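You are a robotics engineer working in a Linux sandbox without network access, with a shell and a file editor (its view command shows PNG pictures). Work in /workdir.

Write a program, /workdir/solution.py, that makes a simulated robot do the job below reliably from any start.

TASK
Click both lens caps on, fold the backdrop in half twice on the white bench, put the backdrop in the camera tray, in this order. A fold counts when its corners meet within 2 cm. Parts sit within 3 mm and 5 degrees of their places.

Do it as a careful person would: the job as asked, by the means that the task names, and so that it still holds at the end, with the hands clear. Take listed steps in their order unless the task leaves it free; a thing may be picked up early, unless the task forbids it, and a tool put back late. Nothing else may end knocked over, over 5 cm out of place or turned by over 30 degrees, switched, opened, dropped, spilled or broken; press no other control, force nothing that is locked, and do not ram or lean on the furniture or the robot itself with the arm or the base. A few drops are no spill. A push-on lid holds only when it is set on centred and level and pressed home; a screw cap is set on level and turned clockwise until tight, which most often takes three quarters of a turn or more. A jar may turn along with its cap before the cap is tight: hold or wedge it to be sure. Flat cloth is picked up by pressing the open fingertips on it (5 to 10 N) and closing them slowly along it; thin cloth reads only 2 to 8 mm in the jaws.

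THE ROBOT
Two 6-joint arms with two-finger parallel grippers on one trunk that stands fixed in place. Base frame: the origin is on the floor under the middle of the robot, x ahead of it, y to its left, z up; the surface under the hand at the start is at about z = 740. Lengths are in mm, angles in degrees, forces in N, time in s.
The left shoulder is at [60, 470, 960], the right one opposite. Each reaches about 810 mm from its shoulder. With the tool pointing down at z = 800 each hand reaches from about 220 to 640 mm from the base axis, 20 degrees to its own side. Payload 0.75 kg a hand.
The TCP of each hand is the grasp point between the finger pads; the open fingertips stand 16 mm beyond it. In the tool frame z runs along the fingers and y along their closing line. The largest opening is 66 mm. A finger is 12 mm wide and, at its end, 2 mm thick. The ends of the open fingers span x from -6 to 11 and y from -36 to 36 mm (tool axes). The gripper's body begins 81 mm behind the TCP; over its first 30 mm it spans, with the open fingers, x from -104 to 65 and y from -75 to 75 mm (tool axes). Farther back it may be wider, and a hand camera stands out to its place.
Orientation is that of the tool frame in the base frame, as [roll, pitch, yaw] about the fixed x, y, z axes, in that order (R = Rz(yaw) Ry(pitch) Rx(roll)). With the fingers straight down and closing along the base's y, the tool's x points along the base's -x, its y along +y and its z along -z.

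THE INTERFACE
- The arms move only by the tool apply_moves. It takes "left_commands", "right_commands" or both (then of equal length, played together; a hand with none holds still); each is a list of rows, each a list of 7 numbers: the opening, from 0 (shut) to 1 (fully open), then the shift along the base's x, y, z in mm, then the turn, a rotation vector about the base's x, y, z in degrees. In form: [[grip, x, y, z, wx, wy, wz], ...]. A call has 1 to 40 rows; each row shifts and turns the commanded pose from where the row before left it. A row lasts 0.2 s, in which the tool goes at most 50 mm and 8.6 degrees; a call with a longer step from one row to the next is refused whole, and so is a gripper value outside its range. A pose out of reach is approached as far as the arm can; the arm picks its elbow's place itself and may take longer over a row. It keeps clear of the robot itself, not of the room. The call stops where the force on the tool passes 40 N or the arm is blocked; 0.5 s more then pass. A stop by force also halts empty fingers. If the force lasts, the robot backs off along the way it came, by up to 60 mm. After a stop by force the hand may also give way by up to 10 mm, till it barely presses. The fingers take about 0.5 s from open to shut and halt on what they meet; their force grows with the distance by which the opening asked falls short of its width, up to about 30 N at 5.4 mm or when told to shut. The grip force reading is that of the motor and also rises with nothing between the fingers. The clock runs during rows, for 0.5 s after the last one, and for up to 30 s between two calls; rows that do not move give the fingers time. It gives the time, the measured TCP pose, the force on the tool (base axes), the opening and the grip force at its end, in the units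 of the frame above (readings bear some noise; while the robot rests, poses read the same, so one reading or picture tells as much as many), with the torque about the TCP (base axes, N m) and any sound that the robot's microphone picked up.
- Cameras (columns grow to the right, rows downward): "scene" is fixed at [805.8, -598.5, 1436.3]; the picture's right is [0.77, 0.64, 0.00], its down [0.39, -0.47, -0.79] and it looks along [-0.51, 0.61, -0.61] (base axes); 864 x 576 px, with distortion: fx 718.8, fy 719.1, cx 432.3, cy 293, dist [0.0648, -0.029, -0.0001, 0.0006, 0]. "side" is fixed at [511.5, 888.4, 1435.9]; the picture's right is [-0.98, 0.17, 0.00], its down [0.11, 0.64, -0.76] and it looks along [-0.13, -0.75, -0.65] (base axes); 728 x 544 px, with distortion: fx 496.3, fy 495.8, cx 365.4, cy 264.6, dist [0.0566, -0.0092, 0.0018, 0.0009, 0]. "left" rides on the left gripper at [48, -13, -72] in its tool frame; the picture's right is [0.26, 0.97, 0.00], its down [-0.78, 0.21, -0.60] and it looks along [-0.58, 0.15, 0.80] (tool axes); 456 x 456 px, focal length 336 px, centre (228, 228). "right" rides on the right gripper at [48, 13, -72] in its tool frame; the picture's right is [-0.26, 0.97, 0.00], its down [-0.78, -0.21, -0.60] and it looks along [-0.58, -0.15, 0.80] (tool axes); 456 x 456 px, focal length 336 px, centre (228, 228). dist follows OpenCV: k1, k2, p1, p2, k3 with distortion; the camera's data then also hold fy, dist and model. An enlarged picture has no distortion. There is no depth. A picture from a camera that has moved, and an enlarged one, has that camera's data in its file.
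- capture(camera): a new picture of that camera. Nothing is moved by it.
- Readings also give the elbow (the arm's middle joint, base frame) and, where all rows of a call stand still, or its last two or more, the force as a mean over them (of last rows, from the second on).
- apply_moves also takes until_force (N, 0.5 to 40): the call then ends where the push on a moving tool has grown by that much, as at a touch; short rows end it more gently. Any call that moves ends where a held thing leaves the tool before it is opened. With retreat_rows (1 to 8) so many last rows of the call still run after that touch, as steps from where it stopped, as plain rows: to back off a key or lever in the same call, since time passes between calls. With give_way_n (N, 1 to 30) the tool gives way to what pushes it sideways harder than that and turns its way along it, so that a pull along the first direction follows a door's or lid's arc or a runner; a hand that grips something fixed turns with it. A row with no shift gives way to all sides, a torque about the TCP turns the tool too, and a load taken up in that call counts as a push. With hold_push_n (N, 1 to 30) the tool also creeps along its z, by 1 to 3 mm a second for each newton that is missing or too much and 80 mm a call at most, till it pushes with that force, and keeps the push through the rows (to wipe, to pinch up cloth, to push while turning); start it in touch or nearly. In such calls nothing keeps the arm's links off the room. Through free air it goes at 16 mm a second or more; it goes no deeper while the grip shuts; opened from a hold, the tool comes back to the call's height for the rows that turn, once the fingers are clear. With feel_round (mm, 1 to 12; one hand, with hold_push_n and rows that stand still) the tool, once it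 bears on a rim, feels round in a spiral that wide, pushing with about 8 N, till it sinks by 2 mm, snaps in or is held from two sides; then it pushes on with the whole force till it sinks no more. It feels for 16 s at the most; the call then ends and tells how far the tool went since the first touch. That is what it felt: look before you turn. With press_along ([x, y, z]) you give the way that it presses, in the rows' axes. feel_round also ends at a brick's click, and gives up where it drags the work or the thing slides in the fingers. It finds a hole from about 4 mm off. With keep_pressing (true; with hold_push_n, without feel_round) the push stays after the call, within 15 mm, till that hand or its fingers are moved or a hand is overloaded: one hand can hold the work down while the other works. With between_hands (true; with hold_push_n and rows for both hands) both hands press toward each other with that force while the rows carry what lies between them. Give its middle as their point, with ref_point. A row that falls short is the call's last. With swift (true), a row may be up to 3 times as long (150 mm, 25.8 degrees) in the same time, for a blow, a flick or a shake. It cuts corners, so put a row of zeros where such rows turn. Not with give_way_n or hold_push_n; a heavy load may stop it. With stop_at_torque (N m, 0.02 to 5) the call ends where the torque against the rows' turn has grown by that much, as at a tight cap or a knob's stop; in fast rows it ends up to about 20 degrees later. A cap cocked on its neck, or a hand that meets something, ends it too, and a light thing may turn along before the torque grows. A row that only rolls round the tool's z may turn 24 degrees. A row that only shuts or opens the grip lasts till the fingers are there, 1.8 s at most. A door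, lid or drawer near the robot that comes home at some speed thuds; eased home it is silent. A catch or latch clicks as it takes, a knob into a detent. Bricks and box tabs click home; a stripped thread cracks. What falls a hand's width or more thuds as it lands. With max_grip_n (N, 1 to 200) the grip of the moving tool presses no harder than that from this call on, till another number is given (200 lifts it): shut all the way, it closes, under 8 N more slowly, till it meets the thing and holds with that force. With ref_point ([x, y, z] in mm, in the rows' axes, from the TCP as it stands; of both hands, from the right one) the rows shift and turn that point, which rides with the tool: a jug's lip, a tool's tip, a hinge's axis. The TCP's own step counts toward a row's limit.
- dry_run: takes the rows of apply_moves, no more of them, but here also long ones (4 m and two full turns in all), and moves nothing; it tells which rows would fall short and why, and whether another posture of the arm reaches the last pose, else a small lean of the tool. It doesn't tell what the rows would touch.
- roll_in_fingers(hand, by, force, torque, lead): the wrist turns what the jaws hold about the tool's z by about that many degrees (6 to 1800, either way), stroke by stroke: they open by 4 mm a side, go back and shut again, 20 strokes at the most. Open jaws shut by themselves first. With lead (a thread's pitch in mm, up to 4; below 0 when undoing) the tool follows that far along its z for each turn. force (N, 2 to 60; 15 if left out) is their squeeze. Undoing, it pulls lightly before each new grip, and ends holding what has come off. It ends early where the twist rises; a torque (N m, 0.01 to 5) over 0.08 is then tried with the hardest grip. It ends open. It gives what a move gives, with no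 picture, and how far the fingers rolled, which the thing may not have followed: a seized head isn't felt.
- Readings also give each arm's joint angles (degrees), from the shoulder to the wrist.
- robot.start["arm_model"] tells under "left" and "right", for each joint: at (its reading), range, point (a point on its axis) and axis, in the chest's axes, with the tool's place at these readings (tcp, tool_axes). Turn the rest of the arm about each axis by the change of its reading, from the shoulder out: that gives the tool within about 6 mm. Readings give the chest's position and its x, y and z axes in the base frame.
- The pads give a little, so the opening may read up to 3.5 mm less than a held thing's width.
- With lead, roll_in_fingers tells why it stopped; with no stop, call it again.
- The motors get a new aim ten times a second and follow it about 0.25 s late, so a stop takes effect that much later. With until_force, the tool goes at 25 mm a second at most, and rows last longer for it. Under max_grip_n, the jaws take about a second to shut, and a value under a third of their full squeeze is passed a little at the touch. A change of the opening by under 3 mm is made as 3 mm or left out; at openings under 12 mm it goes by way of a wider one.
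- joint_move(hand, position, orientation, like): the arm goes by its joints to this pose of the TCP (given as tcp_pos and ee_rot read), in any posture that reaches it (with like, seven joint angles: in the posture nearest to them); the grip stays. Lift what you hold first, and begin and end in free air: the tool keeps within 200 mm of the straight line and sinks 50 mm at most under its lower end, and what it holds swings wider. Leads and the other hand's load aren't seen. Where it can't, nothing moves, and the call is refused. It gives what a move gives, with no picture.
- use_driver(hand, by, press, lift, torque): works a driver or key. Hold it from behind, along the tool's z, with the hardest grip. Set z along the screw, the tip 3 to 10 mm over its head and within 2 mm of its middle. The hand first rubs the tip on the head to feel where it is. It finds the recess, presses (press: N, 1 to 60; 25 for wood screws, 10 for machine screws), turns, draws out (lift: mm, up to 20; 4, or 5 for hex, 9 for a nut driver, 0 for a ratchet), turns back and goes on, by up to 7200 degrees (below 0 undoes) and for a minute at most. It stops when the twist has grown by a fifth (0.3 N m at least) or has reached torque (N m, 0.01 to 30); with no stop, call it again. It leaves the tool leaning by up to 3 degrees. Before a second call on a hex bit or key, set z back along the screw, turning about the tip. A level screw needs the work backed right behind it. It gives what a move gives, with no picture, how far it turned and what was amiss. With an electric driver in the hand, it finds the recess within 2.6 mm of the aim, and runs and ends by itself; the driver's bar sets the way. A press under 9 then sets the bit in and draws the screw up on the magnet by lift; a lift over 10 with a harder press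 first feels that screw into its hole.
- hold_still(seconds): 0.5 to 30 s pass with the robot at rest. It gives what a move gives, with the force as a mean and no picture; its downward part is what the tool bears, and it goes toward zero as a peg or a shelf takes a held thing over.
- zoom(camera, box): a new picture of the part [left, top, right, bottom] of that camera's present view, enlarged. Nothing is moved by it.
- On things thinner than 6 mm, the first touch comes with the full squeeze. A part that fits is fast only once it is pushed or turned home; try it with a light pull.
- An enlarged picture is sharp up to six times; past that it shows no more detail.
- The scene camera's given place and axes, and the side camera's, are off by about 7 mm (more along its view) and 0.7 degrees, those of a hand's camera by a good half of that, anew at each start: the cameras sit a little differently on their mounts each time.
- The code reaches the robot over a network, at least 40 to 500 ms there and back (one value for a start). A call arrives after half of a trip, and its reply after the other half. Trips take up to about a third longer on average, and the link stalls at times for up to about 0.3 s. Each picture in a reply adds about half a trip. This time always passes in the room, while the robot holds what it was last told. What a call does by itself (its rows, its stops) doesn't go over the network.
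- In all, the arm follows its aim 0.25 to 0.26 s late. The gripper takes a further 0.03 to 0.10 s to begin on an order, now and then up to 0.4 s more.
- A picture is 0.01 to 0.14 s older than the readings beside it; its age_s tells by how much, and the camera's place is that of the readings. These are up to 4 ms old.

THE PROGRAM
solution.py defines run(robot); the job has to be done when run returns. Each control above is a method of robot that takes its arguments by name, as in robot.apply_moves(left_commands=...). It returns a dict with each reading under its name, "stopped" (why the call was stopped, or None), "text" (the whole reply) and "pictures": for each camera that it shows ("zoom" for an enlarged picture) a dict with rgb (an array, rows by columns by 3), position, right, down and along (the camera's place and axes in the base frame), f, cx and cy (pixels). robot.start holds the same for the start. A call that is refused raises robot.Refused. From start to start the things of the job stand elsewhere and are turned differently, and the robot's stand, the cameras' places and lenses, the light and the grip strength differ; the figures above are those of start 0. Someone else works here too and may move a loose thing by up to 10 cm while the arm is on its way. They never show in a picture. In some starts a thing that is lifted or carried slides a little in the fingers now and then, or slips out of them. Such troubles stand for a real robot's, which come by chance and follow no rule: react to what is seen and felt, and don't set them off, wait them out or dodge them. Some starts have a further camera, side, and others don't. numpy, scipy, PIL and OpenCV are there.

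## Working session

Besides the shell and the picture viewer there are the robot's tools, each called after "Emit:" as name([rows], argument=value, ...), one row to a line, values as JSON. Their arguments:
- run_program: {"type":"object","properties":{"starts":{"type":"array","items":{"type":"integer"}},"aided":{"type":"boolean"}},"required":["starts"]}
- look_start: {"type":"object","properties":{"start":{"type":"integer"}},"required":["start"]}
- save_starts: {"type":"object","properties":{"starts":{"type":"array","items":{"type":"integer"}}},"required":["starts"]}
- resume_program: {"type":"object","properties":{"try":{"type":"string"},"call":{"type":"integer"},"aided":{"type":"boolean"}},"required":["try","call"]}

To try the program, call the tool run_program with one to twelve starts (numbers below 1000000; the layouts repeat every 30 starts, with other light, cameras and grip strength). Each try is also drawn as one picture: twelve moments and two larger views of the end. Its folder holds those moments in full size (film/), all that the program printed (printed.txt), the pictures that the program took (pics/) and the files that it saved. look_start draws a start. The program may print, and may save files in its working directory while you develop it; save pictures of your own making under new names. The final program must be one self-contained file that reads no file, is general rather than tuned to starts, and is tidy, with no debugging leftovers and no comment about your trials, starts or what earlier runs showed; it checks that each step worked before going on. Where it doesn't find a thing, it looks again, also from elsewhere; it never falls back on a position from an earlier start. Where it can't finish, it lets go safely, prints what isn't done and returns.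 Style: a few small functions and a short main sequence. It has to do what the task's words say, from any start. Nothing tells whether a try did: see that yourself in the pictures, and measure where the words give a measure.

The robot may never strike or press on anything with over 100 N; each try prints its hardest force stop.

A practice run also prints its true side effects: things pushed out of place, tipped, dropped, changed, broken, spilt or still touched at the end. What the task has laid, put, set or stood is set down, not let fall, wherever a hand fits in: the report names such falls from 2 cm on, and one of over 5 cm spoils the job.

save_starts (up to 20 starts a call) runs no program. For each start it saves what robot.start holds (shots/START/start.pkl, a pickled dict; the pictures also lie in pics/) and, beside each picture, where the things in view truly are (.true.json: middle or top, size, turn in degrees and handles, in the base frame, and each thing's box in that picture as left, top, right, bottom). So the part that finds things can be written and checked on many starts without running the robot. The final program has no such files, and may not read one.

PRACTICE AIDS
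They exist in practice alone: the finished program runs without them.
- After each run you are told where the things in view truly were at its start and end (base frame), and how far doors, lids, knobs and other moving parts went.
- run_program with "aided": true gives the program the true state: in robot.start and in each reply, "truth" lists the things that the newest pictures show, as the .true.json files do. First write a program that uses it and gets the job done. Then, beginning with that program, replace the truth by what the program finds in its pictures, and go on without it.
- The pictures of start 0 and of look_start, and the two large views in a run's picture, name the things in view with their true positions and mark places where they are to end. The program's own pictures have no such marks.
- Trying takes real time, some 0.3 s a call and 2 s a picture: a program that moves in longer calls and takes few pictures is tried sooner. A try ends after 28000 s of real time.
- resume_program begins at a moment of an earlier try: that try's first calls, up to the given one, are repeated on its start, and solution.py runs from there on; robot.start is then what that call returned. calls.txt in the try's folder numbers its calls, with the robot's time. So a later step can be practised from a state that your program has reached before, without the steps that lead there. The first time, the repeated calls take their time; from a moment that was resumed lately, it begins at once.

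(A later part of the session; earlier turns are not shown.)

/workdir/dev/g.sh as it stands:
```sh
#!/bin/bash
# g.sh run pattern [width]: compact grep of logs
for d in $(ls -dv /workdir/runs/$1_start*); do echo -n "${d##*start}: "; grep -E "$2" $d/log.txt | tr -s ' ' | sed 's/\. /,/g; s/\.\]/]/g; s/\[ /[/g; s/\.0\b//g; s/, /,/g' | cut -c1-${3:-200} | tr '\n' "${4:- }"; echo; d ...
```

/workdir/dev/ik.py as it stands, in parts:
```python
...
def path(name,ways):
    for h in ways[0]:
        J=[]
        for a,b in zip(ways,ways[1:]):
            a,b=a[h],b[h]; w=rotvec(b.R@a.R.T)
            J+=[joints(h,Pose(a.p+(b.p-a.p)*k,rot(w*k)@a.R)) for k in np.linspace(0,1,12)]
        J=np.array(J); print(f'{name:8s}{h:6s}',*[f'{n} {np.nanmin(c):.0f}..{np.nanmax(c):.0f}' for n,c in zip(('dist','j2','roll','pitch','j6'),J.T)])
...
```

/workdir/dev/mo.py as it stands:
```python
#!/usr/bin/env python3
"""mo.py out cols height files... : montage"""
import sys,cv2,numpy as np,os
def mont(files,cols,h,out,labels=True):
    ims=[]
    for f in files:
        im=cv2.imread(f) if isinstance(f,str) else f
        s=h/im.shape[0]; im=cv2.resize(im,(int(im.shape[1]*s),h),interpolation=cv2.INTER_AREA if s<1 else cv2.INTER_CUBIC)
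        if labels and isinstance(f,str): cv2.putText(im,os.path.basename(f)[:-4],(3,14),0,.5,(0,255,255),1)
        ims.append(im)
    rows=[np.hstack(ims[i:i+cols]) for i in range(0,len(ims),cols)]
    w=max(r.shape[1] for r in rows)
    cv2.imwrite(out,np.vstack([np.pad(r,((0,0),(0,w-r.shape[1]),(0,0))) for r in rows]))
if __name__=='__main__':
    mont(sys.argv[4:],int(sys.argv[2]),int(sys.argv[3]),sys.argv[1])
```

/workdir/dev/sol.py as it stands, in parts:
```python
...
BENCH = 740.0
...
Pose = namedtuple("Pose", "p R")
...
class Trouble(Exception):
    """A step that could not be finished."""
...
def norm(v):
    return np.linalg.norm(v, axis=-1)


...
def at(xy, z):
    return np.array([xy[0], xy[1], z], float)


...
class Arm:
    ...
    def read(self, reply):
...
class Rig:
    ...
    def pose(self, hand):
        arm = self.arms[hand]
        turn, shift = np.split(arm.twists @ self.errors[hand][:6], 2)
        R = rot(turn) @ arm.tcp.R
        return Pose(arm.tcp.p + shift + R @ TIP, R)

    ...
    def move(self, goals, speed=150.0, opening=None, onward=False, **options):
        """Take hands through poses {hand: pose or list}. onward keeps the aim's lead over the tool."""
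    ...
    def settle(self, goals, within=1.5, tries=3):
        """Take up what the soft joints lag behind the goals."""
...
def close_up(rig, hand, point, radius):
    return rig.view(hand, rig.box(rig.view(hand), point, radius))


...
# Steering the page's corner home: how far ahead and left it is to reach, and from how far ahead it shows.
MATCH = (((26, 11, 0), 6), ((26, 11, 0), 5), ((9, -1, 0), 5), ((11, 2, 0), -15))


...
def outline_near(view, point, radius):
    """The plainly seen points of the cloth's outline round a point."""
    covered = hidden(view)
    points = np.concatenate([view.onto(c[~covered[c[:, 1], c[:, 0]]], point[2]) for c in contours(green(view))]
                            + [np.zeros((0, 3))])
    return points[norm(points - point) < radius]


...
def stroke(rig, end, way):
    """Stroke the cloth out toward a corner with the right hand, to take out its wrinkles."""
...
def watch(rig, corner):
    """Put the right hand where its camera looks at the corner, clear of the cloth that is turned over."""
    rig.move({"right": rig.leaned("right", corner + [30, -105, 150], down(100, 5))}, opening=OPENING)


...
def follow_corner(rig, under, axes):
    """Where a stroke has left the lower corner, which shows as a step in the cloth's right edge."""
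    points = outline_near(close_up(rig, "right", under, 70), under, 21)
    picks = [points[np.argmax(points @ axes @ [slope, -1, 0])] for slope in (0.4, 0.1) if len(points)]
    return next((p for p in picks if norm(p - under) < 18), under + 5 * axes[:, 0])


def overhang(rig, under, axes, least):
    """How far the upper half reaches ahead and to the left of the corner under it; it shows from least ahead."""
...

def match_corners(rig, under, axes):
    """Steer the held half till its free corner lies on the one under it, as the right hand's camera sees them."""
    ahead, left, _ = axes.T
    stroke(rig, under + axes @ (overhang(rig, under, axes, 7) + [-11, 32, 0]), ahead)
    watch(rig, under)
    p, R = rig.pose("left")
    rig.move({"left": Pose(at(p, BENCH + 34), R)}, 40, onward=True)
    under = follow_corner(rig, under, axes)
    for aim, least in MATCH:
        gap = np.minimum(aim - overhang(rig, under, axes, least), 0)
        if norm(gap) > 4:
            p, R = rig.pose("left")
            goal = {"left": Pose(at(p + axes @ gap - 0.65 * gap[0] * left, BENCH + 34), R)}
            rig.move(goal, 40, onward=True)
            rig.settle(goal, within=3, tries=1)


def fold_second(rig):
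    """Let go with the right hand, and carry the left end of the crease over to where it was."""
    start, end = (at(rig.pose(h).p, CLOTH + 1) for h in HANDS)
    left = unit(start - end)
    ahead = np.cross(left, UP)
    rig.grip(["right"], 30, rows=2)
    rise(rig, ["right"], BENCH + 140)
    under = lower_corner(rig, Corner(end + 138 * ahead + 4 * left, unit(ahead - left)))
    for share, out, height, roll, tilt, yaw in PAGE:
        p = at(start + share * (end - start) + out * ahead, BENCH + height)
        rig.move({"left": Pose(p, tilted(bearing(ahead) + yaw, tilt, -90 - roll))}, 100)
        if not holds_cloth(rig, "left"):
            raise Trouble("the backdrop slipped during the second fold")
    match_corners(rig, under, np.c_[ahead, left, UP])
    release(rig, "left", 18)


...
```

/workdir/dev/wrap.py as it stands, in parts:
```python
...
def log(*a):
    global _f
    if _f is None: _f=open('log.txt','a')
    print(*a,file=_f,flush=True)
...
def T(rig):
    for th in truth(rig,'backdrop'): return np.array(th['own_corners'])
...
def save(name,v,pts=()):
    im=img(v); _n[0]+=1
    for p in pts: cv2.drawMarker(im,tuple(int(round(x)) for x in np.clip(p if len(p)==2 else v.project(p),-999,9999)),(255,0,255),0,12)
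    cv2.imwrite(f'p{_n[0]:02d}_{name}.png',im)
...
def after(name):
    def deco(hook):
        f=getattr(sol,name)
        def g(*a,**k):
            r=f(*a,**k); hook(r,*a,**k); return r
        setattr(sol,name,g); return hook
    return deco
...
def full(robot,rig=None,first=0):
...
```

View /workdir/runs/065_start114/film.png

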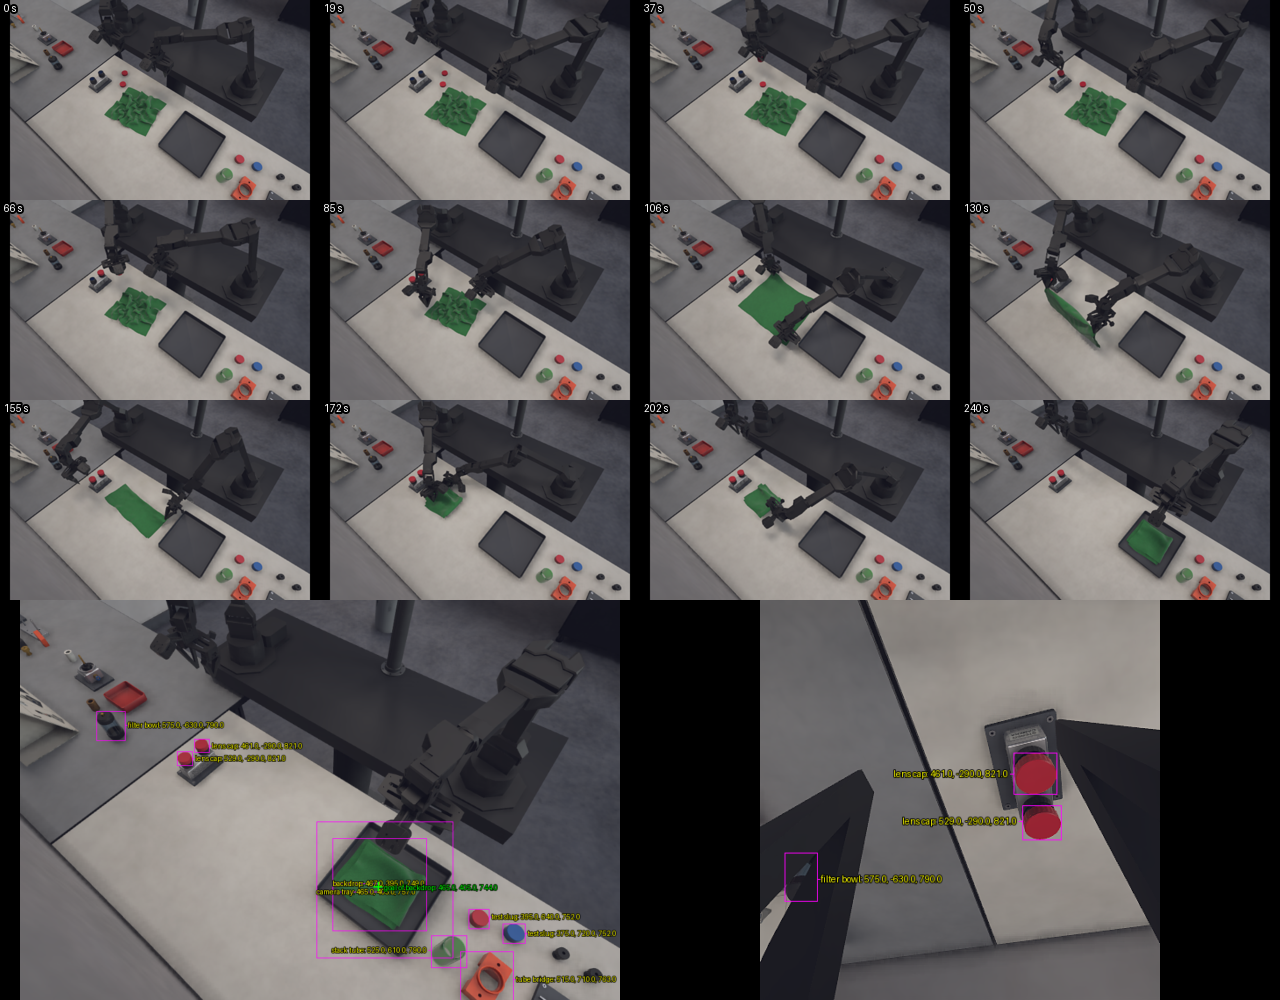

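```bash
cd /workdir/runs/065_start114/pics && python3 /workdir/dev/mo.py /workdir/m.png 5 300 $(ls *_zoom.png | tail -22 | awk 'NR==2||NR==4||NR==6||NR==8||NR==10||NR==12||NR==14||NR==16||NR==18||NR==20') && ls *_zoom.png | tail -22 | tr '\n' ' '; python3 /workdir/dev/mo.py /workdir/m2.png 3 400 196_zoom.png 200_zoom.png 224_zoom.png
```

```text
121_zoom.png 122_zoom.png 142_zoom.png 143_zoom.png 154_zoom.png 155_zoom.png 163_zoom.png 164_zoom.png 175_zoom.png 176_zoom.png 177_zoom.png 178_zoom.png 181_zoom.png 182_zoom.png 186_zoom.png 187_zoom.png 189_zoom.png 190_zoom.png 196_zoom.png 198_zoom.png 200_zoom.png 224_zoom.png 
```

View /workdir/m.png

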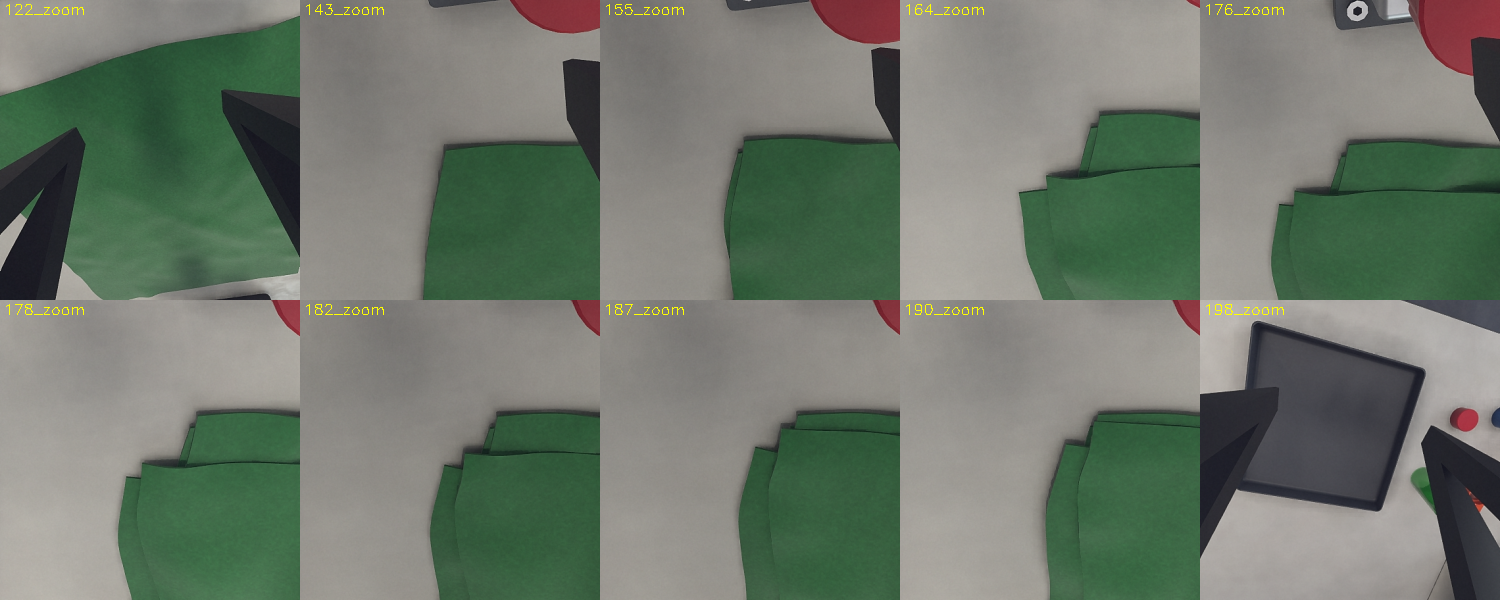

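View /workdir/m2.png

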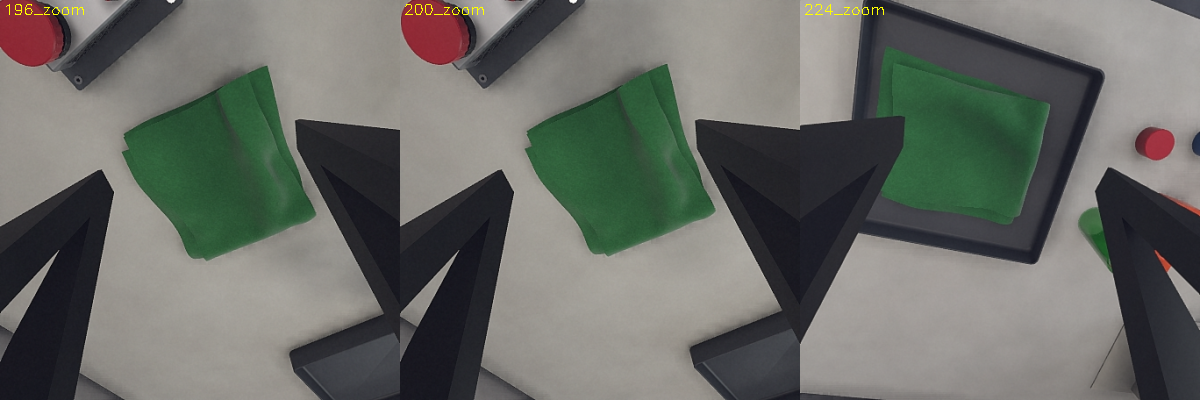

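```bash
cd /workdir && python3 - <<'E'
s=open('dev/sol.py').read()
s=s.replace('''MATCH = (((26, 11, 0), 6), ((26, 11, 0), 5), ((9, -1, 0), 5), ((11, 2, 0), -15))
''','''MATCH = (((26, 11, 0), 6), ((26, 11, 0), 5), ((9, -1, 0), 5))
TRIM = np.array([7.0, 5.0, 0.0])            # the outermost of the four corners when they are evenly spread
''')
a=s.index('def match_corners'); b=s.index('def fold_second')
s=s[:a]+'''def outermost(rig, under, axes):
    """How far ahead and to the left of the lower corner the cloth's far edge begins."""
    points = (outline_near(close_up(rig, "right", under, 70), under, 40) - under) @ axes
    return points[np.argmax(points @ [1, -0.45, 0])]


def steer(rig, axes, gap):
    """Move the held half's free corner by gap; it only follows backward and to the right, and swings as it does."""
    gap = np.minimum(gap, 0)
    if norm(gap) > 4:
        p, R = rig.pose("left")
        goal = {"left": Pose(at(p + axes @ (gap - [0, 0.65 * gap[0], 0]), BENCH + 34), R)}
        rig.move(goal, 40, onward=True)
        rig.settle(goal, within=3, tries=1)


def match_corners(rig, under, axes):
    """Steer the held half till its free corner lies on the one under it, as the right hand's camera sees them."""
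    stroke(rig, under + axes @ (overhang(rig, under, axes, 7) + [-11, 32, 0]), axes[:, 0])
    watch(rig, under)
    p, R = rig.pose("left")
    rig.move({"left": Pose(at(p, BENCH + 34), R)}, 40, onward=True)
    under = follow_corner(rig, under, axes)
    for aim, least in MATCH:
        steer(rig, axes, aim - overhang(rig, under, axes, least))
    for _ in range(2):
        steer(rig, axes, TRIM - outermost(rig, under, axes))
    if norm(outermost(rig, under, axes)) > 22:
        raise Trouble("the corners of the second fold do not meet")


'''+s[b:]
open('dev/sol.py','w').write(s)
w=open('dev/wrap.py').read()
w+='''
@after('outermost')
def _(r,rig,under,axes):
    c=T(rig); save('trim',G['view'],[under,under+axes@r])
    log('TRIM',r[:2].round(),'' if c is None else ((c-c[2])@axes)[[0,3],:2].round().astype(int).tolist())
'''
open('dev/wrap.py','w').write(w)
E
cat > solution.py <<'E'
import sys; sys.path.insert(0,'/workdir/dev')
from wrap import *
def run(robot): full(robot)
E
python3 -c "import sys; sys.path.insert(0,'dev'); import wrap"
```

```text
(no output)
```

Emit:
run_program(starts=[114,121,117,75,105,125,126,127,128,129,130,131], aided=true)

```text
start 114: the program ran to its end; ended at 226 s after 190 calls; force stops 0; side effects: none; picture: runs/066_start114/film.png
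truly, at the start (base frame, mm): lens cap middle [410.0, -165.0, 747.0], turned -57.0 degrees; lens cap middle [333.0, -223.0, 747.0], turned -97.0 degrees; backdrop middle [495.0, 29.0, 751.0], its own corners [[350.0, 154.0, 741.0], [403.0, -125.0, 741.0], [639.0, -96.0, 741.0], [592.0, 188.0, 741.0]], 53% lying open; white bench top [595.0, 470.0, 740.0], turned -90.0 degrees; backdrop tray top [465.0, 405.0, 744.0], turned -90.0 degrees; camera tray middle [465.0, 405.0, 757.0], turned -90.0 degrees
truly, at the end (base frame, mm): lens cap middle [529.0, -290.0, 821.0], turned -117.0 degrees; lens cap middle [461.0, -290.0, 821.0], turned -98.0 degrees; backdrop middle [469.0, 400.0, 750.0], its own corners [[545.0, 314.0, 750.0], [554.0, 310.0, 746.0], [554.0, 309.0, 748.0], [553.0, 317.0, 749.0]], 27% lying open; white bench top [595.0, 470.0, 740.0], turned -90.0 degrees; backdrop tray top [465.0, 405.0, 744.0], turned -90.0 degrees; camera tray middle [465.0, 405.0, 757.0], turned -90.0 degrees; stack tube middle [525.0, 610.0, 790.0], turned -90.0 degrees; test slug middle [395.0, 640.0, 752.0], turned -90.0 degrees; tube bridge middle [515.0, 710.0, 763.0], turned -95.0 degrees; test slug middle [375.0, 720.0, 752.0], turned -90.0 degrees; filter bowl middle [575.0, -630.0, 790.0], turned -90.0 degrees

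start 121: the program ran to its end; ended at 277 s after 185 calls; force stops 0; side effects: none; picture: runs/066_start121/film.png
truly, at the start (base frame, mm): lens cap middle [291.0, -140.0, 747.0], turned -85.0 degrees; lens cap middle [406.0, -206.0, 747.0], turned -119.0 degrees; backdrop middle [495.0, 29.0, 751.0], its own corners [[350.0, 154.0, 741.0], [403.0, -125.0, 741.0], [639.0, -96.0, 741.0], [592.0, 188.0, 741.0]], 53% lying open; white bench top [595.0, 470.0, 740.0], turned -90.0 degrees; backdrop tray top [465.0, 405.0, 744.0], turned -90.0 degrees
truly, at the end (base frame, mm): lens cap middle [529.0, -290.0, 821.0], turned -85.0 degrees; lens cap middle [461.0, -290.0, 821.0], turned -99.0 degrees; backdrop middle [454.0, 406.0, 749.0], its own corners [[515.0, 304.0, 749.0], [523.0, 307.0, 746.0], [524.0, 307.0, 748.0], [520.0, 305.0, 748.0]], 26% lying open; white bench top [595.0, 470.0, 740.0], turned -90.0 degrees; backdrop tray top [465.0, 405.0, 744.0], turned -90.0 degrees; camera tray middle [465.0, 405.0, 757.0], turned -90.0 degrees; stack tube middle [525.0, 610.0, 790.0], turned -90.0 degrees; test slug middle [395.0, 640.0, 752.0], turned -90.0 degrees; test slug middle [375.0, 720.0, 752.0], turned -90.0 degrees; tube bridge middle [515.0, 710.0, 763.0], turned -95.0 degrees; filter bowl middle [575.0, -630.0, 790.0], turned -90.0 degrees

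start 117: the program ran to its end; ended at 236 s after 186 calls; force stops 0; side effects: none; picture: runs/066_start117/film.png
truly, at the start (base frame, mm): lens cap middle [375.0, -175.0, 747.0], turned -75.0 degrees; lens cap middle [371.0, -284.0, 747.0], turned -104.0 degrees; backdrop middle [495.0, 29.0, 751.0], its own corners [[350.0, 154.0, 741.0], [403.0, -125.0, 741.0], [639.0, -96.0, 741.0], [592.0, 188.0, 741.0]], 53% lying open; white bench top [595.0, 470.0, 740.0], turned -90.0 degrees; backdrop tray top [465.0, 405.0, 744.0], turned -90.0 degrees
truly, at the end (base frame, mm): lens cap middle [529.0, -290.0, 821.0], turned -84.0 degrees; lens cap middle [461.0, -290.0, 821.0], turned -104.0 degrees; backdrop middle [447.0, 399.0, 749.0], its own corners [[517.0, 302.0, 750.0], [516.0, 299.0, 745.0], [517.0, 297.0, 747.0], [519.0, 300.0, 748.0]], 27% lying open; white bench top [595.0, 470.0, 740.0], turned -90.0 degrees; backdrop tray top [465.0, 405.0, 744.0], turned -90.0 degrees; camera tray middle [465.0, 405.0, 757.0], turned -90.0 degrees; stack tube middle [525.0, 610.0, 790.0], turned -90.0 degrees; test slug middle [395.0, 640.0, 752.0], turned -90.0 degrees; tube bridge middle [515.0, 710.0, 763.0], turned -95.0 degrees; test slug middle [375.0, 720.0, 752.0], turned -90.0 degrees; filter bowl middle [575.0, -630.0, 790.0], turned -90.0 degrees

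start 75: the program ran to its end; ended at 318 s after 201 calls; force stops 0; side effects: none; picture: runs/066_start75/film.png
truly, at the start (base frame, mm): lens cap middle [468.0, -151.0, 747.0], turned -68.0 degrees; lens cap middle [386.0, -282.0, 747.0], turned -95.0 degrees; backdrop middle [495.0, 29.0, 751.0], its own corners [[350.0, 154.0, 741.0], [403.0, -125.0, 741.0], [639.0, -96.0, 741.0], [592.0, 188.0, 741.0]], 53% lying open; white bench top [595.0, 470.0, 740.0], turned -90.0 degrees; backdrop tray top [465.0, 405.0, 744.0], turned -90.0 degrees; camera tray middle [465.0, 405.0, 757.0], turned -90.0 degrees
truly, at the end (base frame, mm): lens cap middle [529.0, -290.0, 821.0], turned -9.0 degrees; lens cap middle [461.0, -290.0, 821.0], turned -95.0 degrees; backdrop middle [457.0, 400.0, 749.0], its own corners [[528.0, 301.0, 750.0], [531.0, 308.0, 745.0], [530.0, 306.0, 746.0], [537.0, 306.0, 748.0]], 27% lying open; white bench top [595.0, 470.0, 740.0], turned -90.0 degrees; backdrop tray top [465.0, 405.0, 744.0], turned -90.0 degrees; camera tray middle [465.0, 405.0, 757.0], turned -90.0 degrees; stack tube middle [525.0, 610.0, 790.0], turned -90.0 degrees; test slug middle [395.0, 640.0, 752.0], turned -90.0 degrees; test slug middle [375.0, 720.0, 752.0], turned -90.0 degrees; tube bridge middle [515.0, 710.0, 763.0], turned -95.0 degrees; filter bowl middle [575.0, -630.0, 790.0], turned -90.0 degrees

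start 105: the program ran to its end; ended at 275 s after 189 calls; force stops 0; side effects: none; picture: runs/066_start105/film.png
truly, at the start (base frame, mm): lens cap middle [468.0, -151.0, 747.0], turned -68.0 degrees; lens cap middle [386.0, -282.0, 747.0], turned -95.0 degrees; backdrop middle [495.0, 29.0, 751.0], its own corners [[350.0, 154.0, 741.0], [403.0, -125.0, 741.0], [639.0, -96.0, 741.0], [592.0, 188.0, 741.0]], 53% lying open; white bench top [595.0, 470.0, 740.0], turned -90.0 degrees; backdrop tray top [465.0, 405.0, 744.0], turned -90.0 degrees; camera tray middle [465.0, 405.0, 757.0], turned -90.0 degrees
truly, at the end (base frame, mm): lens cap middle [529.0, -290.0, 821.0], turned -11.0 degrees; lens cap middle [461.0, -290.0, 821.0], turned -97.0 degrees; backdrop middle [452.0, 397.0, 749.0], its own corners [[522.0, 300.0, 750.0], [526.0, 300.0, 746.0], [525.0, 298.0, 747.0], [531.0, 305.0, 748.0]], 27% lying open; white bench top [595.0, 470.0, 740.0], turned -90.0 degrees; backdrop tray top [465.0, 405.0, 744.0], turned -90.0 degrees; camera tray middle [465.0, 405.0, 757.0], turned -90.0 degrees; stack tube middle [525.0, 610.0, 790.0], turned -90.0 degrees; test slug middle [395.0, 640.0, 752.0], turned -90.0 degrees; test slug middle [375.0, 720.0, 752.0], turned -90.0 degrees; tube bridge middle [515.0, 710.0, 763.0], turned -95.0 degrees; filter bowl middle [575.0, -630.0, 790.0], turned -90.0 degrees

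start 125: the program ran to its end; ended at 260 s after 186 calls; force stops 0; side effects: none; picture: runs/066_start125/film.png
truly, at the start (base frame, mm): lens cap middle [324.0, -154.0, 747.0], turned -76.0 degrees; lens cap middle [325.0, -229.0, 747.0], turned -124.0 degrees; backdrop middle [495.0, 29.0, 751.0], its own corners [[350.0, 154.0, 741.0], [403.0, -125.0, 741.0], [639.0, -96.0, 741.0], [592.0, 188.0, 741.0]], 53% lying open; white bench top [595.0, 470.0, 740.0], turned -90.0 degrees; backdrop tray top [465.0, 405.0, 744.0], turned -90.0 degrees; camera tray middle [465.0, 405.0, 757.0], turned -90.0 degrees
truly, at the end (base frame, mm): lens cap middle [529.0, -290.0, 821.0], turned -78.0 degrees; lens cap middle [461.0, -290.0, 821.0], turned -83.0 degrees; backdrop middle [450.0, 400.0, 749.0], its own corners [[519.0, 304.0, 750.0], [523.0, 308.0, 745.0], [525.0, 307.0, 747.0], [523.0, 304.0, 749.0]], 27% lying open; white bench top [595.0, 470.0, 740.0], turned -90.0 degrees; backdrop tray top [465.0, 405.0, 744.0], turned -90.0 degrees; camera tray middle [465.0, 405.0, 757.0], turned -90.0 degrees; stack tube middle [525.0, 610.0, 790.0], turned -90.0 degrees; test slug middle [395.0, 640.0, 752.0], turned -90.0 degrees; tube bridge middle [515.0, 710.0, 763.0], turned -95.0 degrees; test slug middle [375.0, 720.0, 752.0], turned -90.0 degrees; filter bowl middle [575.0, -630.0, 790.0], turned -90.0 degrees

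start 126: the program ran to its end; ended at 254 s after 195 calls; force stops 0; side effects: none; picture: runs/066_start126/film.png
truly, at the start (base frame, mm): lens cap middle [403.0, -166.0, 747.0], turned -87.0 degrees; lens cap middle [341.0, -209.0, 747.0], turned -88.0 degrees; backdrop middle [495.0, 29.0, 751.0], its own corners [[350.0, 154.0, 741.0], [403.0, -125.0, 741.0], [639.0, -96.0, 741.0], [592.0, 188.0, 741.0]], 53% lying open; white bench top [595.0, 470.0, 740.0], turned -90.0 degrees; backdrop tray top [465.0, 405.0, 744.0], turned -90.0 degrees; camera tray middle [465.0, 405.0, 757.0], turned -90.0 degrees
truly, at the end (base frame, mm): lens cap middle [461.0, -290.0, 821.0], turned -138.0 degrees; lens cap middle [529.0, -290.0, 821.0], turned -80.0 degrees; backdrop middle [461.0, 398.0, 749.0], its own corners [[530.0, 304.0, 750.0], [535.0, 299.0, 746.0], [537.0, 300.0, 748.0], [535.0, 304.0, 749.0]], 26% lying open; white bench top [595.0, 470.0, 740.0], turned -90.0 degrees; backdrop tray top [465.0, 405.0, 744.0], turned -90.0 degrees; camera tray middle [465.0, 405.0, 757.0], turned -90.0 degrees; stack tube middle [525.0, 610.0, 790.0], turned -90.0 degrees; test slug middle [395.0, 640.0, 752.0], turned -90.0 degrees; test slug middle [375.0, 720.0, 752.0], turned -90.0 degrees; tube bridge middle [515.0, 710.0, 763.0], turned -95.0 degrees; filter bowl middle [575.0, -630.0, 790.0], turned -90.0 degrees

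start 127: the program ran to its end; ended at 276 s after 186 calls; force stops 0; side effects: none; picture: runs/066_start127/film.png
truly, at the start (base frame, mm): lens cap middle [380.0, -228.0, 747.0], turned -55.0 degrees; lens cap middle [288.0, -302.0, 747.0], turned -90.0 degrees; backdrop middle [495.0, 29.0, 751.0], its own corners [[350.0, 154.0, 741.0], [403.0, -125.0, 741.0], [639.0, -96.0, 741.0], [592.0, 188.0, 741.0]], 53% lying open; white bench top [595.0, 470.0, 740.0], turned -90.0 degrees; backdrop tray top [465.0, 405.0, 744.0], turned -90.0 degrees; camera tray middle [465.0, 405.0, 757.0], turned -90.0 degrees
truly, at the end (base frame, mm): lens cap middle [461.0, -290.0, 821.0], turned -57.0 degrees; lens cap middle [529.0, -290.0, 821.0], turned -90.0 degrees; backdrop middle [461.0, 390.0, 749.0], its own corners [[532.0, 294.0, 749.0], [533.0, 291.0, 746.0], [533.0, 290.0, 747.0], [537.0, 296.0, 748.0]], 27% lying open; white bench top [595.0, 470.0, 740.0], turned -90.0 degrees; backdrop tray top [465.0, 405.0, 744.0], turned -90.0 degrees; camera tray middle [465.0, 405.0, 757.0], turned -90.0 degrees; stack tube middle [525.0, 610.0, 790.0], turned -90.0 degrees; test slug middle [395.0, 640.0, 752.0], turned -90.0 degrees; tube bridge middle [515.0, 710.0, 763.0], turned -95.0 degrees; test slug middle [375.0, 720.0, 752.0], turned -90.0 degrees; filter bowl middle [575.0, -630.0, 790.0], turned -90.0 degrees

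start 128: the program ran to its end; ended at 226 s after 185 calls; force stops 0; side effects: none; picture: runs/066_start128/film.png
truly, at the start (base frame, mm): lens cap middle [495.0, -158.0, 747.0], turned -106.0 degrees; lens cap middle [343.0, -307.0, 747.0], turned -81.0 degrees; backdrop middle [495.0, 29.0, 751.0], its own corners [[350.0, 154.0, 741.0], [403.0, -125.0, 741.0], [639.0, -96.0, 741.0], [592.0, 188.0, 741.0]], 53% lying open; white bench top [595.0, 470.0, 740.0], turned -90.0 degrees; backdrop tray top [465.0, 405.0, 744.0], turned -90.0 degrees
truly, at the end (base frame, mm): lens cap middle [529.0, -290.0, 821.0], turned -67.0 degrees; lens cap middle [461.0, -290.0, 821.0], turned -81.0 degrees; backdrop middle [462.0, 391.0, 749.0], its own corners [[535.0, 301.0, 750.0], [536.0, 291.0, 747.0], [537.0, 293.0, 748.0], [539.0, 300.0, 748.0]], 27% lying open; white bench top [595.0, 470.0, 740.0], turned -90.0 degrees; backdrop tray top [465.0, 405.0, 744.0], turned -90.0 degrees; camera tray middle [465.0, 405.0, 757.0], turned -90.0 degrees; stack tube middle [525.0, 610.0, 790.0], turned -90.0 degrees; test slug middle [395.0, 640.0, 752.0], turned -90.0 degrees; test slug middle [375.0, 720.0, 752.0], turned -90.0 degrees; tube bridge middle [515.0, 710.0, 763.0], turned -95.0 degrees; filter bowl middle [575.0, -630.0, 790.0], turned -90.0 degrees

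start 129: the program ran to its end; ended at 269 s after 187 calls; force stops 0; side effects: none; picture: runs/066_start129/film.png
truly, at the start (base frame, mm): lens cap middle [403.0, -171.0, 747.0], turned -74.0 degrees; lens cap middle [357.0, -245.0, 747.0], turned -126.0 degrees; backdrop middle [495.0, 29.0, 751.0], its own corners [[350.0, 154.0, 741.0], [403.0, -125.0, 741.0], [639.0, -96.0, 741.0], [592.0, 188.0, 741.0]], 53% lying open; white bench top [595.0, 470.0, 740.0], turned -90.0 degrees; backdrop tray top [465.0, 405.0, 744.0], turned -90.0 degrees; camera tray middle [465.0, 405.0, 757.0], turned -90.0 degrees
truly, at the end (base frame, mm): lens cap middle [529.0, -290.0, 821.0], turned -124.0 degrees; lens cap middle [461.0, -290.0, 821.0], turned -126.0 degrees; backdrop middle [455.0, 392.0, 749.0], its own corners [[526.0, 297.0, 750.0], [525.0, 291.0, 746.0], [527.0, 292.0, 748.0], [530.0, 297.0, 748.0]], 27% lying open; white bench top [595.0, 470.0, 740.0], turned -90.0 degrees; backdrop tray top [465.0, 405.0, 744.0], turned -90.0 degrees; camera tray middle [465.0, 405.0, 757.0], turned -90.0 degrees; stack tube middle [525.0, 610.0, 790.0], turned -90.0 degrees; test slug middle [395.0, 640.0, 752.0], turned -90.0 degrees; test slug middle [375.0, 720.0, 752.0], turned -90.0 degrees; tube bridge middle [515.0, 710.0, 763.0], turned -95.0 degrees; filter bowl middle [575.0, -630.0, 790.0], turned -90.0 degrees

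start 130: the program ran to its end; ended at 203 s after 179 calls; force stops 0; side effects: none; picture: runs/066_start130/film.png
truly, at the start (base frame, mm): lens cap middle [332.0, -256.0, 747.0], turned -95.0 degrees; lens cap middle [372.0, -370.0, 747.0], turned -89.0 degrees; backdrop middle [495.0, 29.0, 751.0], its own corners [[350.0, 154.0, 741.0], [403.0, -125.0, 741.0], [639.0, -96.0, 741.0], [592.0, 188.0, 741.0]], 53% lying open; white bench top [595.0, 470.0, 740.0], turned -90.0 degrees; backdrop tray top [465.0, 405.0, 744.0], turned -90.0 degrees; camera tray middle [465.0, 405.0, 757.0], turned -90.0 degrees
truly, at the end (base frame, mm): lens cap middle [529.0, -290.0, 821.0], turned -96.0 degrees; lens cap middle [461.0, -290.0, 821.0], turned -90.0 degrees; backdrop middle [490.0, -89.0, 745.0], its own corners [[516.0, -211.0, 741.0], [564.0, -168.0, 741.0], [559.0, -189.0, 741.0], [570.0, -197.0, 741.0]], 30% lying open; white bench top [595.0, 470.0, 740.0], turned -90.0 degrees; backdrop tray top [465.0, 405.0, 744.0], turned -90.0 degrees; camera tray middle [465.0, 405.0, 757.0], turned -90.0 degrees

start 131: the program ran to its end; ended at 246 s after 186 calls; force stops 0; side effects: none; picture: runs/066_start131/film.png
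truly, at the start (base frame, mm): lens cap middle [296.0, -153.0, 747.0], turned -120.0 degrees; lens cap middle [358.0, -369.0, 747.0], turned -100.0 degrees; backdrop middle [495.0, 29.0, 751.0], its own corners [[350.0, 154.0, 741.0], [403.0, -125.0, 741.0], [639.0, -96.0, 741.0], [592.0, 188.0, 741.0]], 53% lying open; white bench top [595.0, 470.0, 740.0], turned -90.0 degrees; backdrop tray top [465.0, 405.0, 744.0], turned -90.0 degrees; camera tray middle [465.0, 405.0, 757.0], turned -90.0 degrees
truly, at the end (base frame, mm): lens cap middle [529.0, -290.0, 821.0], turned -121.0 degrees; lens cap middle [461.0, -290.0, 821.0], turned -101.0 degrees; backdrop middle [464.0, 395.0, 749.0], its own corners [[538.0, 308.0, 751.0], [547.0, 302.0, 747.0], [548.0, 301.0, 749.0], [543.0, 308.0, 750.0]], 27% lying open; white bench top [595.0, 470.0, 740.0], turned -90.0 degrees; backdrop tray top [465.0, 405.0, 744.0], turned -90.0 degrees; camera tray middle [465.0, 405.0, 757.0], turned -90.0 degrees; stack tube middle [525.0, 610.0, 790.0], turned -90.0 degrees; test slug middle [395.0, 640.0, 752.0], turned -90.0 degrees; test slug middle [375.0, 720.0, 752.0], turned -90.0 degrees; tube bridge middle [515.0, 710.0, 763.0], turned -95.0 degrees; filter bowl middle [575.0, -630.0, 790.0], turned -90.0 degrees
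```

```bash
cd /workdir && cp dev/sol.py dev/sol_066.py; cp dev/sol_065.py solution.py; dev/g.sh 066 '^REP (prestroke|folded|end)|TROUBLE|out of reach|TRIM' 90 | sed -E 's/REP //g; s/ at \[[-0-9,]*\]//g; s/\],\[[-0-9,]*\],\[[-0-9,]*\],\[/|/g; s/TRIM (\[[-0-9, ]*\]) \[\[[-0-9,]*\],\[[-0-9,]*\]\]/T\1/g' | cut -c1-220; grep -E '^(OVER|LOW|PAIR|FOUR|FOLLOW|TRIM|TROUBLE)|REP |shut' runs/066_start130/log.txt | tr -s ' ' | sed 's/\. /,/g; s/\.\]/]/g; s/\[ /[/g; s/, /,/g; s/ at .*//' | cut -c1-120; ls runs/066_start130 | grep png | tr '\n' ' '
```

```text
75: prestroke 403 [[-2,401|1,397]] prestroke 51 [[20,31|33,34]] T[7,-1] T[8,-0] T[7,-0] folded 17 [[-6,-11|6,-3]] end 10 [[-2,-6|6,-1]] 
105: prestroke 58 [[26,30|39,40]] T[8,6] T[8,6] T[7,5] folded 19 [[-6,-7|9,5]] end 10 [[-4,1|6,6]] 
114: prestroke 47 [[21,18|33,30]] T[5,6] T[5,6] T[5,6] folded 13 [[-6,-3|5,4]] end 11 [[-9,4|-1,8]] 
117: prestroke 61 [[39,28|49,34]] T[4,3] T[4,3] T[4,3] folded 7 [[-1,-4|4,0]] end 6 [[0,4|2,2]] 
121: prestroke 42 [[23,21|31,26]] T[1,-0] T[1,-1] T[2,-1] folded 12 [[-6,-8|-1,-5]] end 10 [[-8,-3|-4,-2]] 
125: prestroke 52 [[24,30|35,35]] T[1,0] T[1,0] T[1,1] folded 15 [[-10,-10|-1,-6]] end 8 [[-5,-4|-1,-4]] 
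126: prestroke 44 [[22,21|33,27]] T[1,-0] T[1,-0] T[1,-1] folded 9 [[-5,-4|2,1]] end 8 [[-6,4|-1,4]] 
127: prestroke 53 [[33,25|41,31]] T[6,5] T[6,5] T[6,5] folded 9 [[-1,-4|5,2]] end 7 [[-1,4|4,6]] 
128: prestroke 54 [[32,29|40,35]] T[5,7] T[5,7] T[5,6] folded 9 [[-1,-2|6,4]] end 10 [[-2,9|2,8]] 
129: prestroke 44 [[28,22|34,27]] T[4,4] T[4,4] T[2,-1] folded 7 [[-2,-3|3,1]] end 8 [[0,6|4,6]] 
130: prestroke 68 [[4,11|47,40]] EVENT call 152 t 179.7 None left hand out of reach,approached as far as the arm can: row 3 EVENT call 153 t 180.5 None left hand out of reach,approached as far as the arm can: row 1 EVENT
131: prestroke 47 [[27,22|37,28]] T[7,1] T[7,2] T[7,1] folded 11 [[-10,-3|-3,3]] end 12 [[-10,6|-4,6]] 
FOUR [282,235,287,242] [[2,1],[4,4],[1,4],[-1,3]]
FOUR [388,279,400,326] [[1,2],[3,3],[3,4],[-1,3]]
FOUR [387,327,396,325] [[1,2],[2,2],[1,5],[-3,2]]
 125.2 shut l p[458.7 204,741.7] lag[-0.1 -0.3 0.4] F[-1.7 0.7 -0.5] w0.0
 125.2 shut r p[463.8 -158.1 742.3] lag[0,0,0.3] F[2.8 1.6 0.3] w2.4
 135.1 shut l p[460.7 204.4 741.3] lag[5.2 -4,15.8] F[-6.2 4.1 11.8] w2.2
PAIR [-38,23] [2,18]
LOW [4,-9] [[4.0,4.0,0.0],[1.0,-13.0,-1.0]]
OVER [45,46] [[5,20],[47,49],[1,18]] hand [-111,25,25]
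REP prestroke 68 [[4,11],[1,9],[-1,-9],[47,40]]
REP stroked 58 [[-9,2],[0,9],[0,-9],[41,31]]
FOLLOW [5,2] [-1,-4]
OVER [41,40] [[-9,11],[41,41],[0,18]] hand [-116,22,27]
OVER [28,19] [[-25,-7],[26,19],[0,18]] hand [-128,9,35]
OVER [23,16] [[-27,-13],[26,16],[3,21]] hand [-131,2,41]
TRIM [12,-7] [[-40,-27],[14,-5]]
TRIM [9,-9] [[-42,-27],[12,-7]]
TRIM [9,-9] [[-42,-27],[12,-7]]
REP matched 66 [[-44,-37],[1,11],[-1,-11],[10,-18]]
REP folded 64 [[-42,-37],[1,11],[-1,-11],[10,-18]]
TROUBLE folding the backdrop the folds came out uneven
film.png p01_capped.png p02_low.png p03_over.png p04_over.png p05_over.png p06_over.png p07_trim.png p08_trim.png p09_trim.png p10_folded.png p11_packet.png p12_trouble.png 
```

```bash
cd /workdir; awk '/CHECK flat/,/PAIR/' runs/066_start130/log.txt | cut -c1-260; echo; for r in 060 062 063 064 066; do grep -c 'shut .*w0\.' runs/${r}_*/log.txt | grep -v ':0'; done; python3 dev/mo.py m.png 4 330 runs/066_start130/p02_low.png runs/066_start130/p03_over.png runs/066_start130/p11_packet.png; ls runs/066_start130/film
```

```text
CHECK flat 100 t 107.1
 115.9 touch     l p[460.3 205.  741.6] lag[ 0.5 -1.6  9.7] F[ 3.8 -2.2 13.5] w48.3
 115.9 touch     r p[ 460.8 -159.4  741.9] lag[ 0.6  0.8 13.5] F[-10.3  -7.7  13.3] w48.1
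EVENT call 108 t 119.0 stopped in row 5 (right hand): the held thing left the tool; the commanded pose is now the measured one stopped in row 5 (right hand): the held thing left the tool; the commanded pose is now the measured one
 125.2 shut      l p[458.7 204.  741.7] lag[-0.1 -0.3  0.4] F[-1.7  0.7 -0.5] w0.0
 125.2 shut      r p[ 463.8 -158.1  742.3] lag[0.  0.  0.3] F[2.8 1.6 0.3] w2.4
 132.7 touch     l p[456.9 206.5 741.2] lag[ 1.6 -2.  15.7] F[-9.9  6.1 15.9] w48.3
 135.1 shut      l p[460.7 204.4 741.3] lag[ 5.2 -4.  15.8] F[-6.2  4.1 11.8] w2.2
PAIR [-38.  23.] [ 2. 18.]

runs/066_start130/log.txt:1
00_0s.png
01_18s.png
02_30s.png
03_49s.png
04_66s.png
05_79s.png
06_97s.png
07_111s.png
08_135s.png
09_160s.png
10_180s.png
11_203s.png
```

```bash
cd /workdir && for r in 060 062 063 064 066; do for d in runs/${r}_*; do awk '/CHECK flat/,/PAIR/' $d/log.txt | grep -E 'touch l|PAIR|EVENT' | tr -s ' ' | sed -E 's/^ ?[0-9.]+ touch l //; s/w[0-9.]+$//' | cut -c1-70 | tr '\n' ' '; echo " ${d##*/}"; done; done | awk 'NR%3==0 || /EVENT/' | cut -c1-220
```

```text
PAIR [-1. 5.] [-1. 3.]  060_start75
PAIR [-1. 6.] [0. 5.]  060_start89
PAIR [-4. 5.] [-1. 4.]  060_start92
PAIR [-2. 3.] [-5. 2.]  060_start95
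PAIR [-4. 6.] [0. 4.]  062_start75
PAIR [-4. 6.] [0. 6.]  062_start89
PAIR [-3. 5.] [-1. 4.]  062_start92
PAIR [-3. 6.] [-3. 5.]  062_start95
PAIR [-1. 5.] [-1. 4.]  063_start60
PAIR [-2. 5.] [0. 6.]  063_start89
PAIR [-2. 6.] [4. 7.]  063_start96
PAIR [-5. 5.] [1. 6.]  063_start99
PAIR [-4. 7.] [1. 4.]  064_start103
PAIR [0. 6.] [1. 7.]  064_start106
PAIR [-5. 7.] [0. 5.]  064_start109
PAIR [-3. 6.] [0. 5.]  064_start112
PAIR [-1. 6.] [-1. 4.]  066_start117
PAIR [-2. 6.] [0. 4.]  066_start126
PAIR [-1. 5.] [-2. 5.]  066_start129
EVENT call 108 t 119.0 stopped in row 5 (right hand): the held thing l PAIR [-38. 23.] [ 2. 18.]  066_start130
PAIR [-2. 4.] [-1. 3.]  066_start75
```

```bash
cd /workdir && grep -H 'left the tool' runs/04[1-9]*/log.txt runs/05*/log.txt runs/06*/log.txt | grep EVENT | sed -E 's/runs.//; s/.log.txt:EVENT//; s/: the held.*//' | cut -c1-100; grep -n "shut(" dev/sol.py
```

```text
049_start77 call 112 t 148.8 stopped in row 5 (right hand)
059_start75 call 179 t 282.4 stopped in row 5 (right hand)
066_start130 call 108 t 119.0 stopped in row 5 (right hand)
646:def shut(rig, hands):
688:        shut(rig, list(edges))
872:        shut(rig, ["left"])
```

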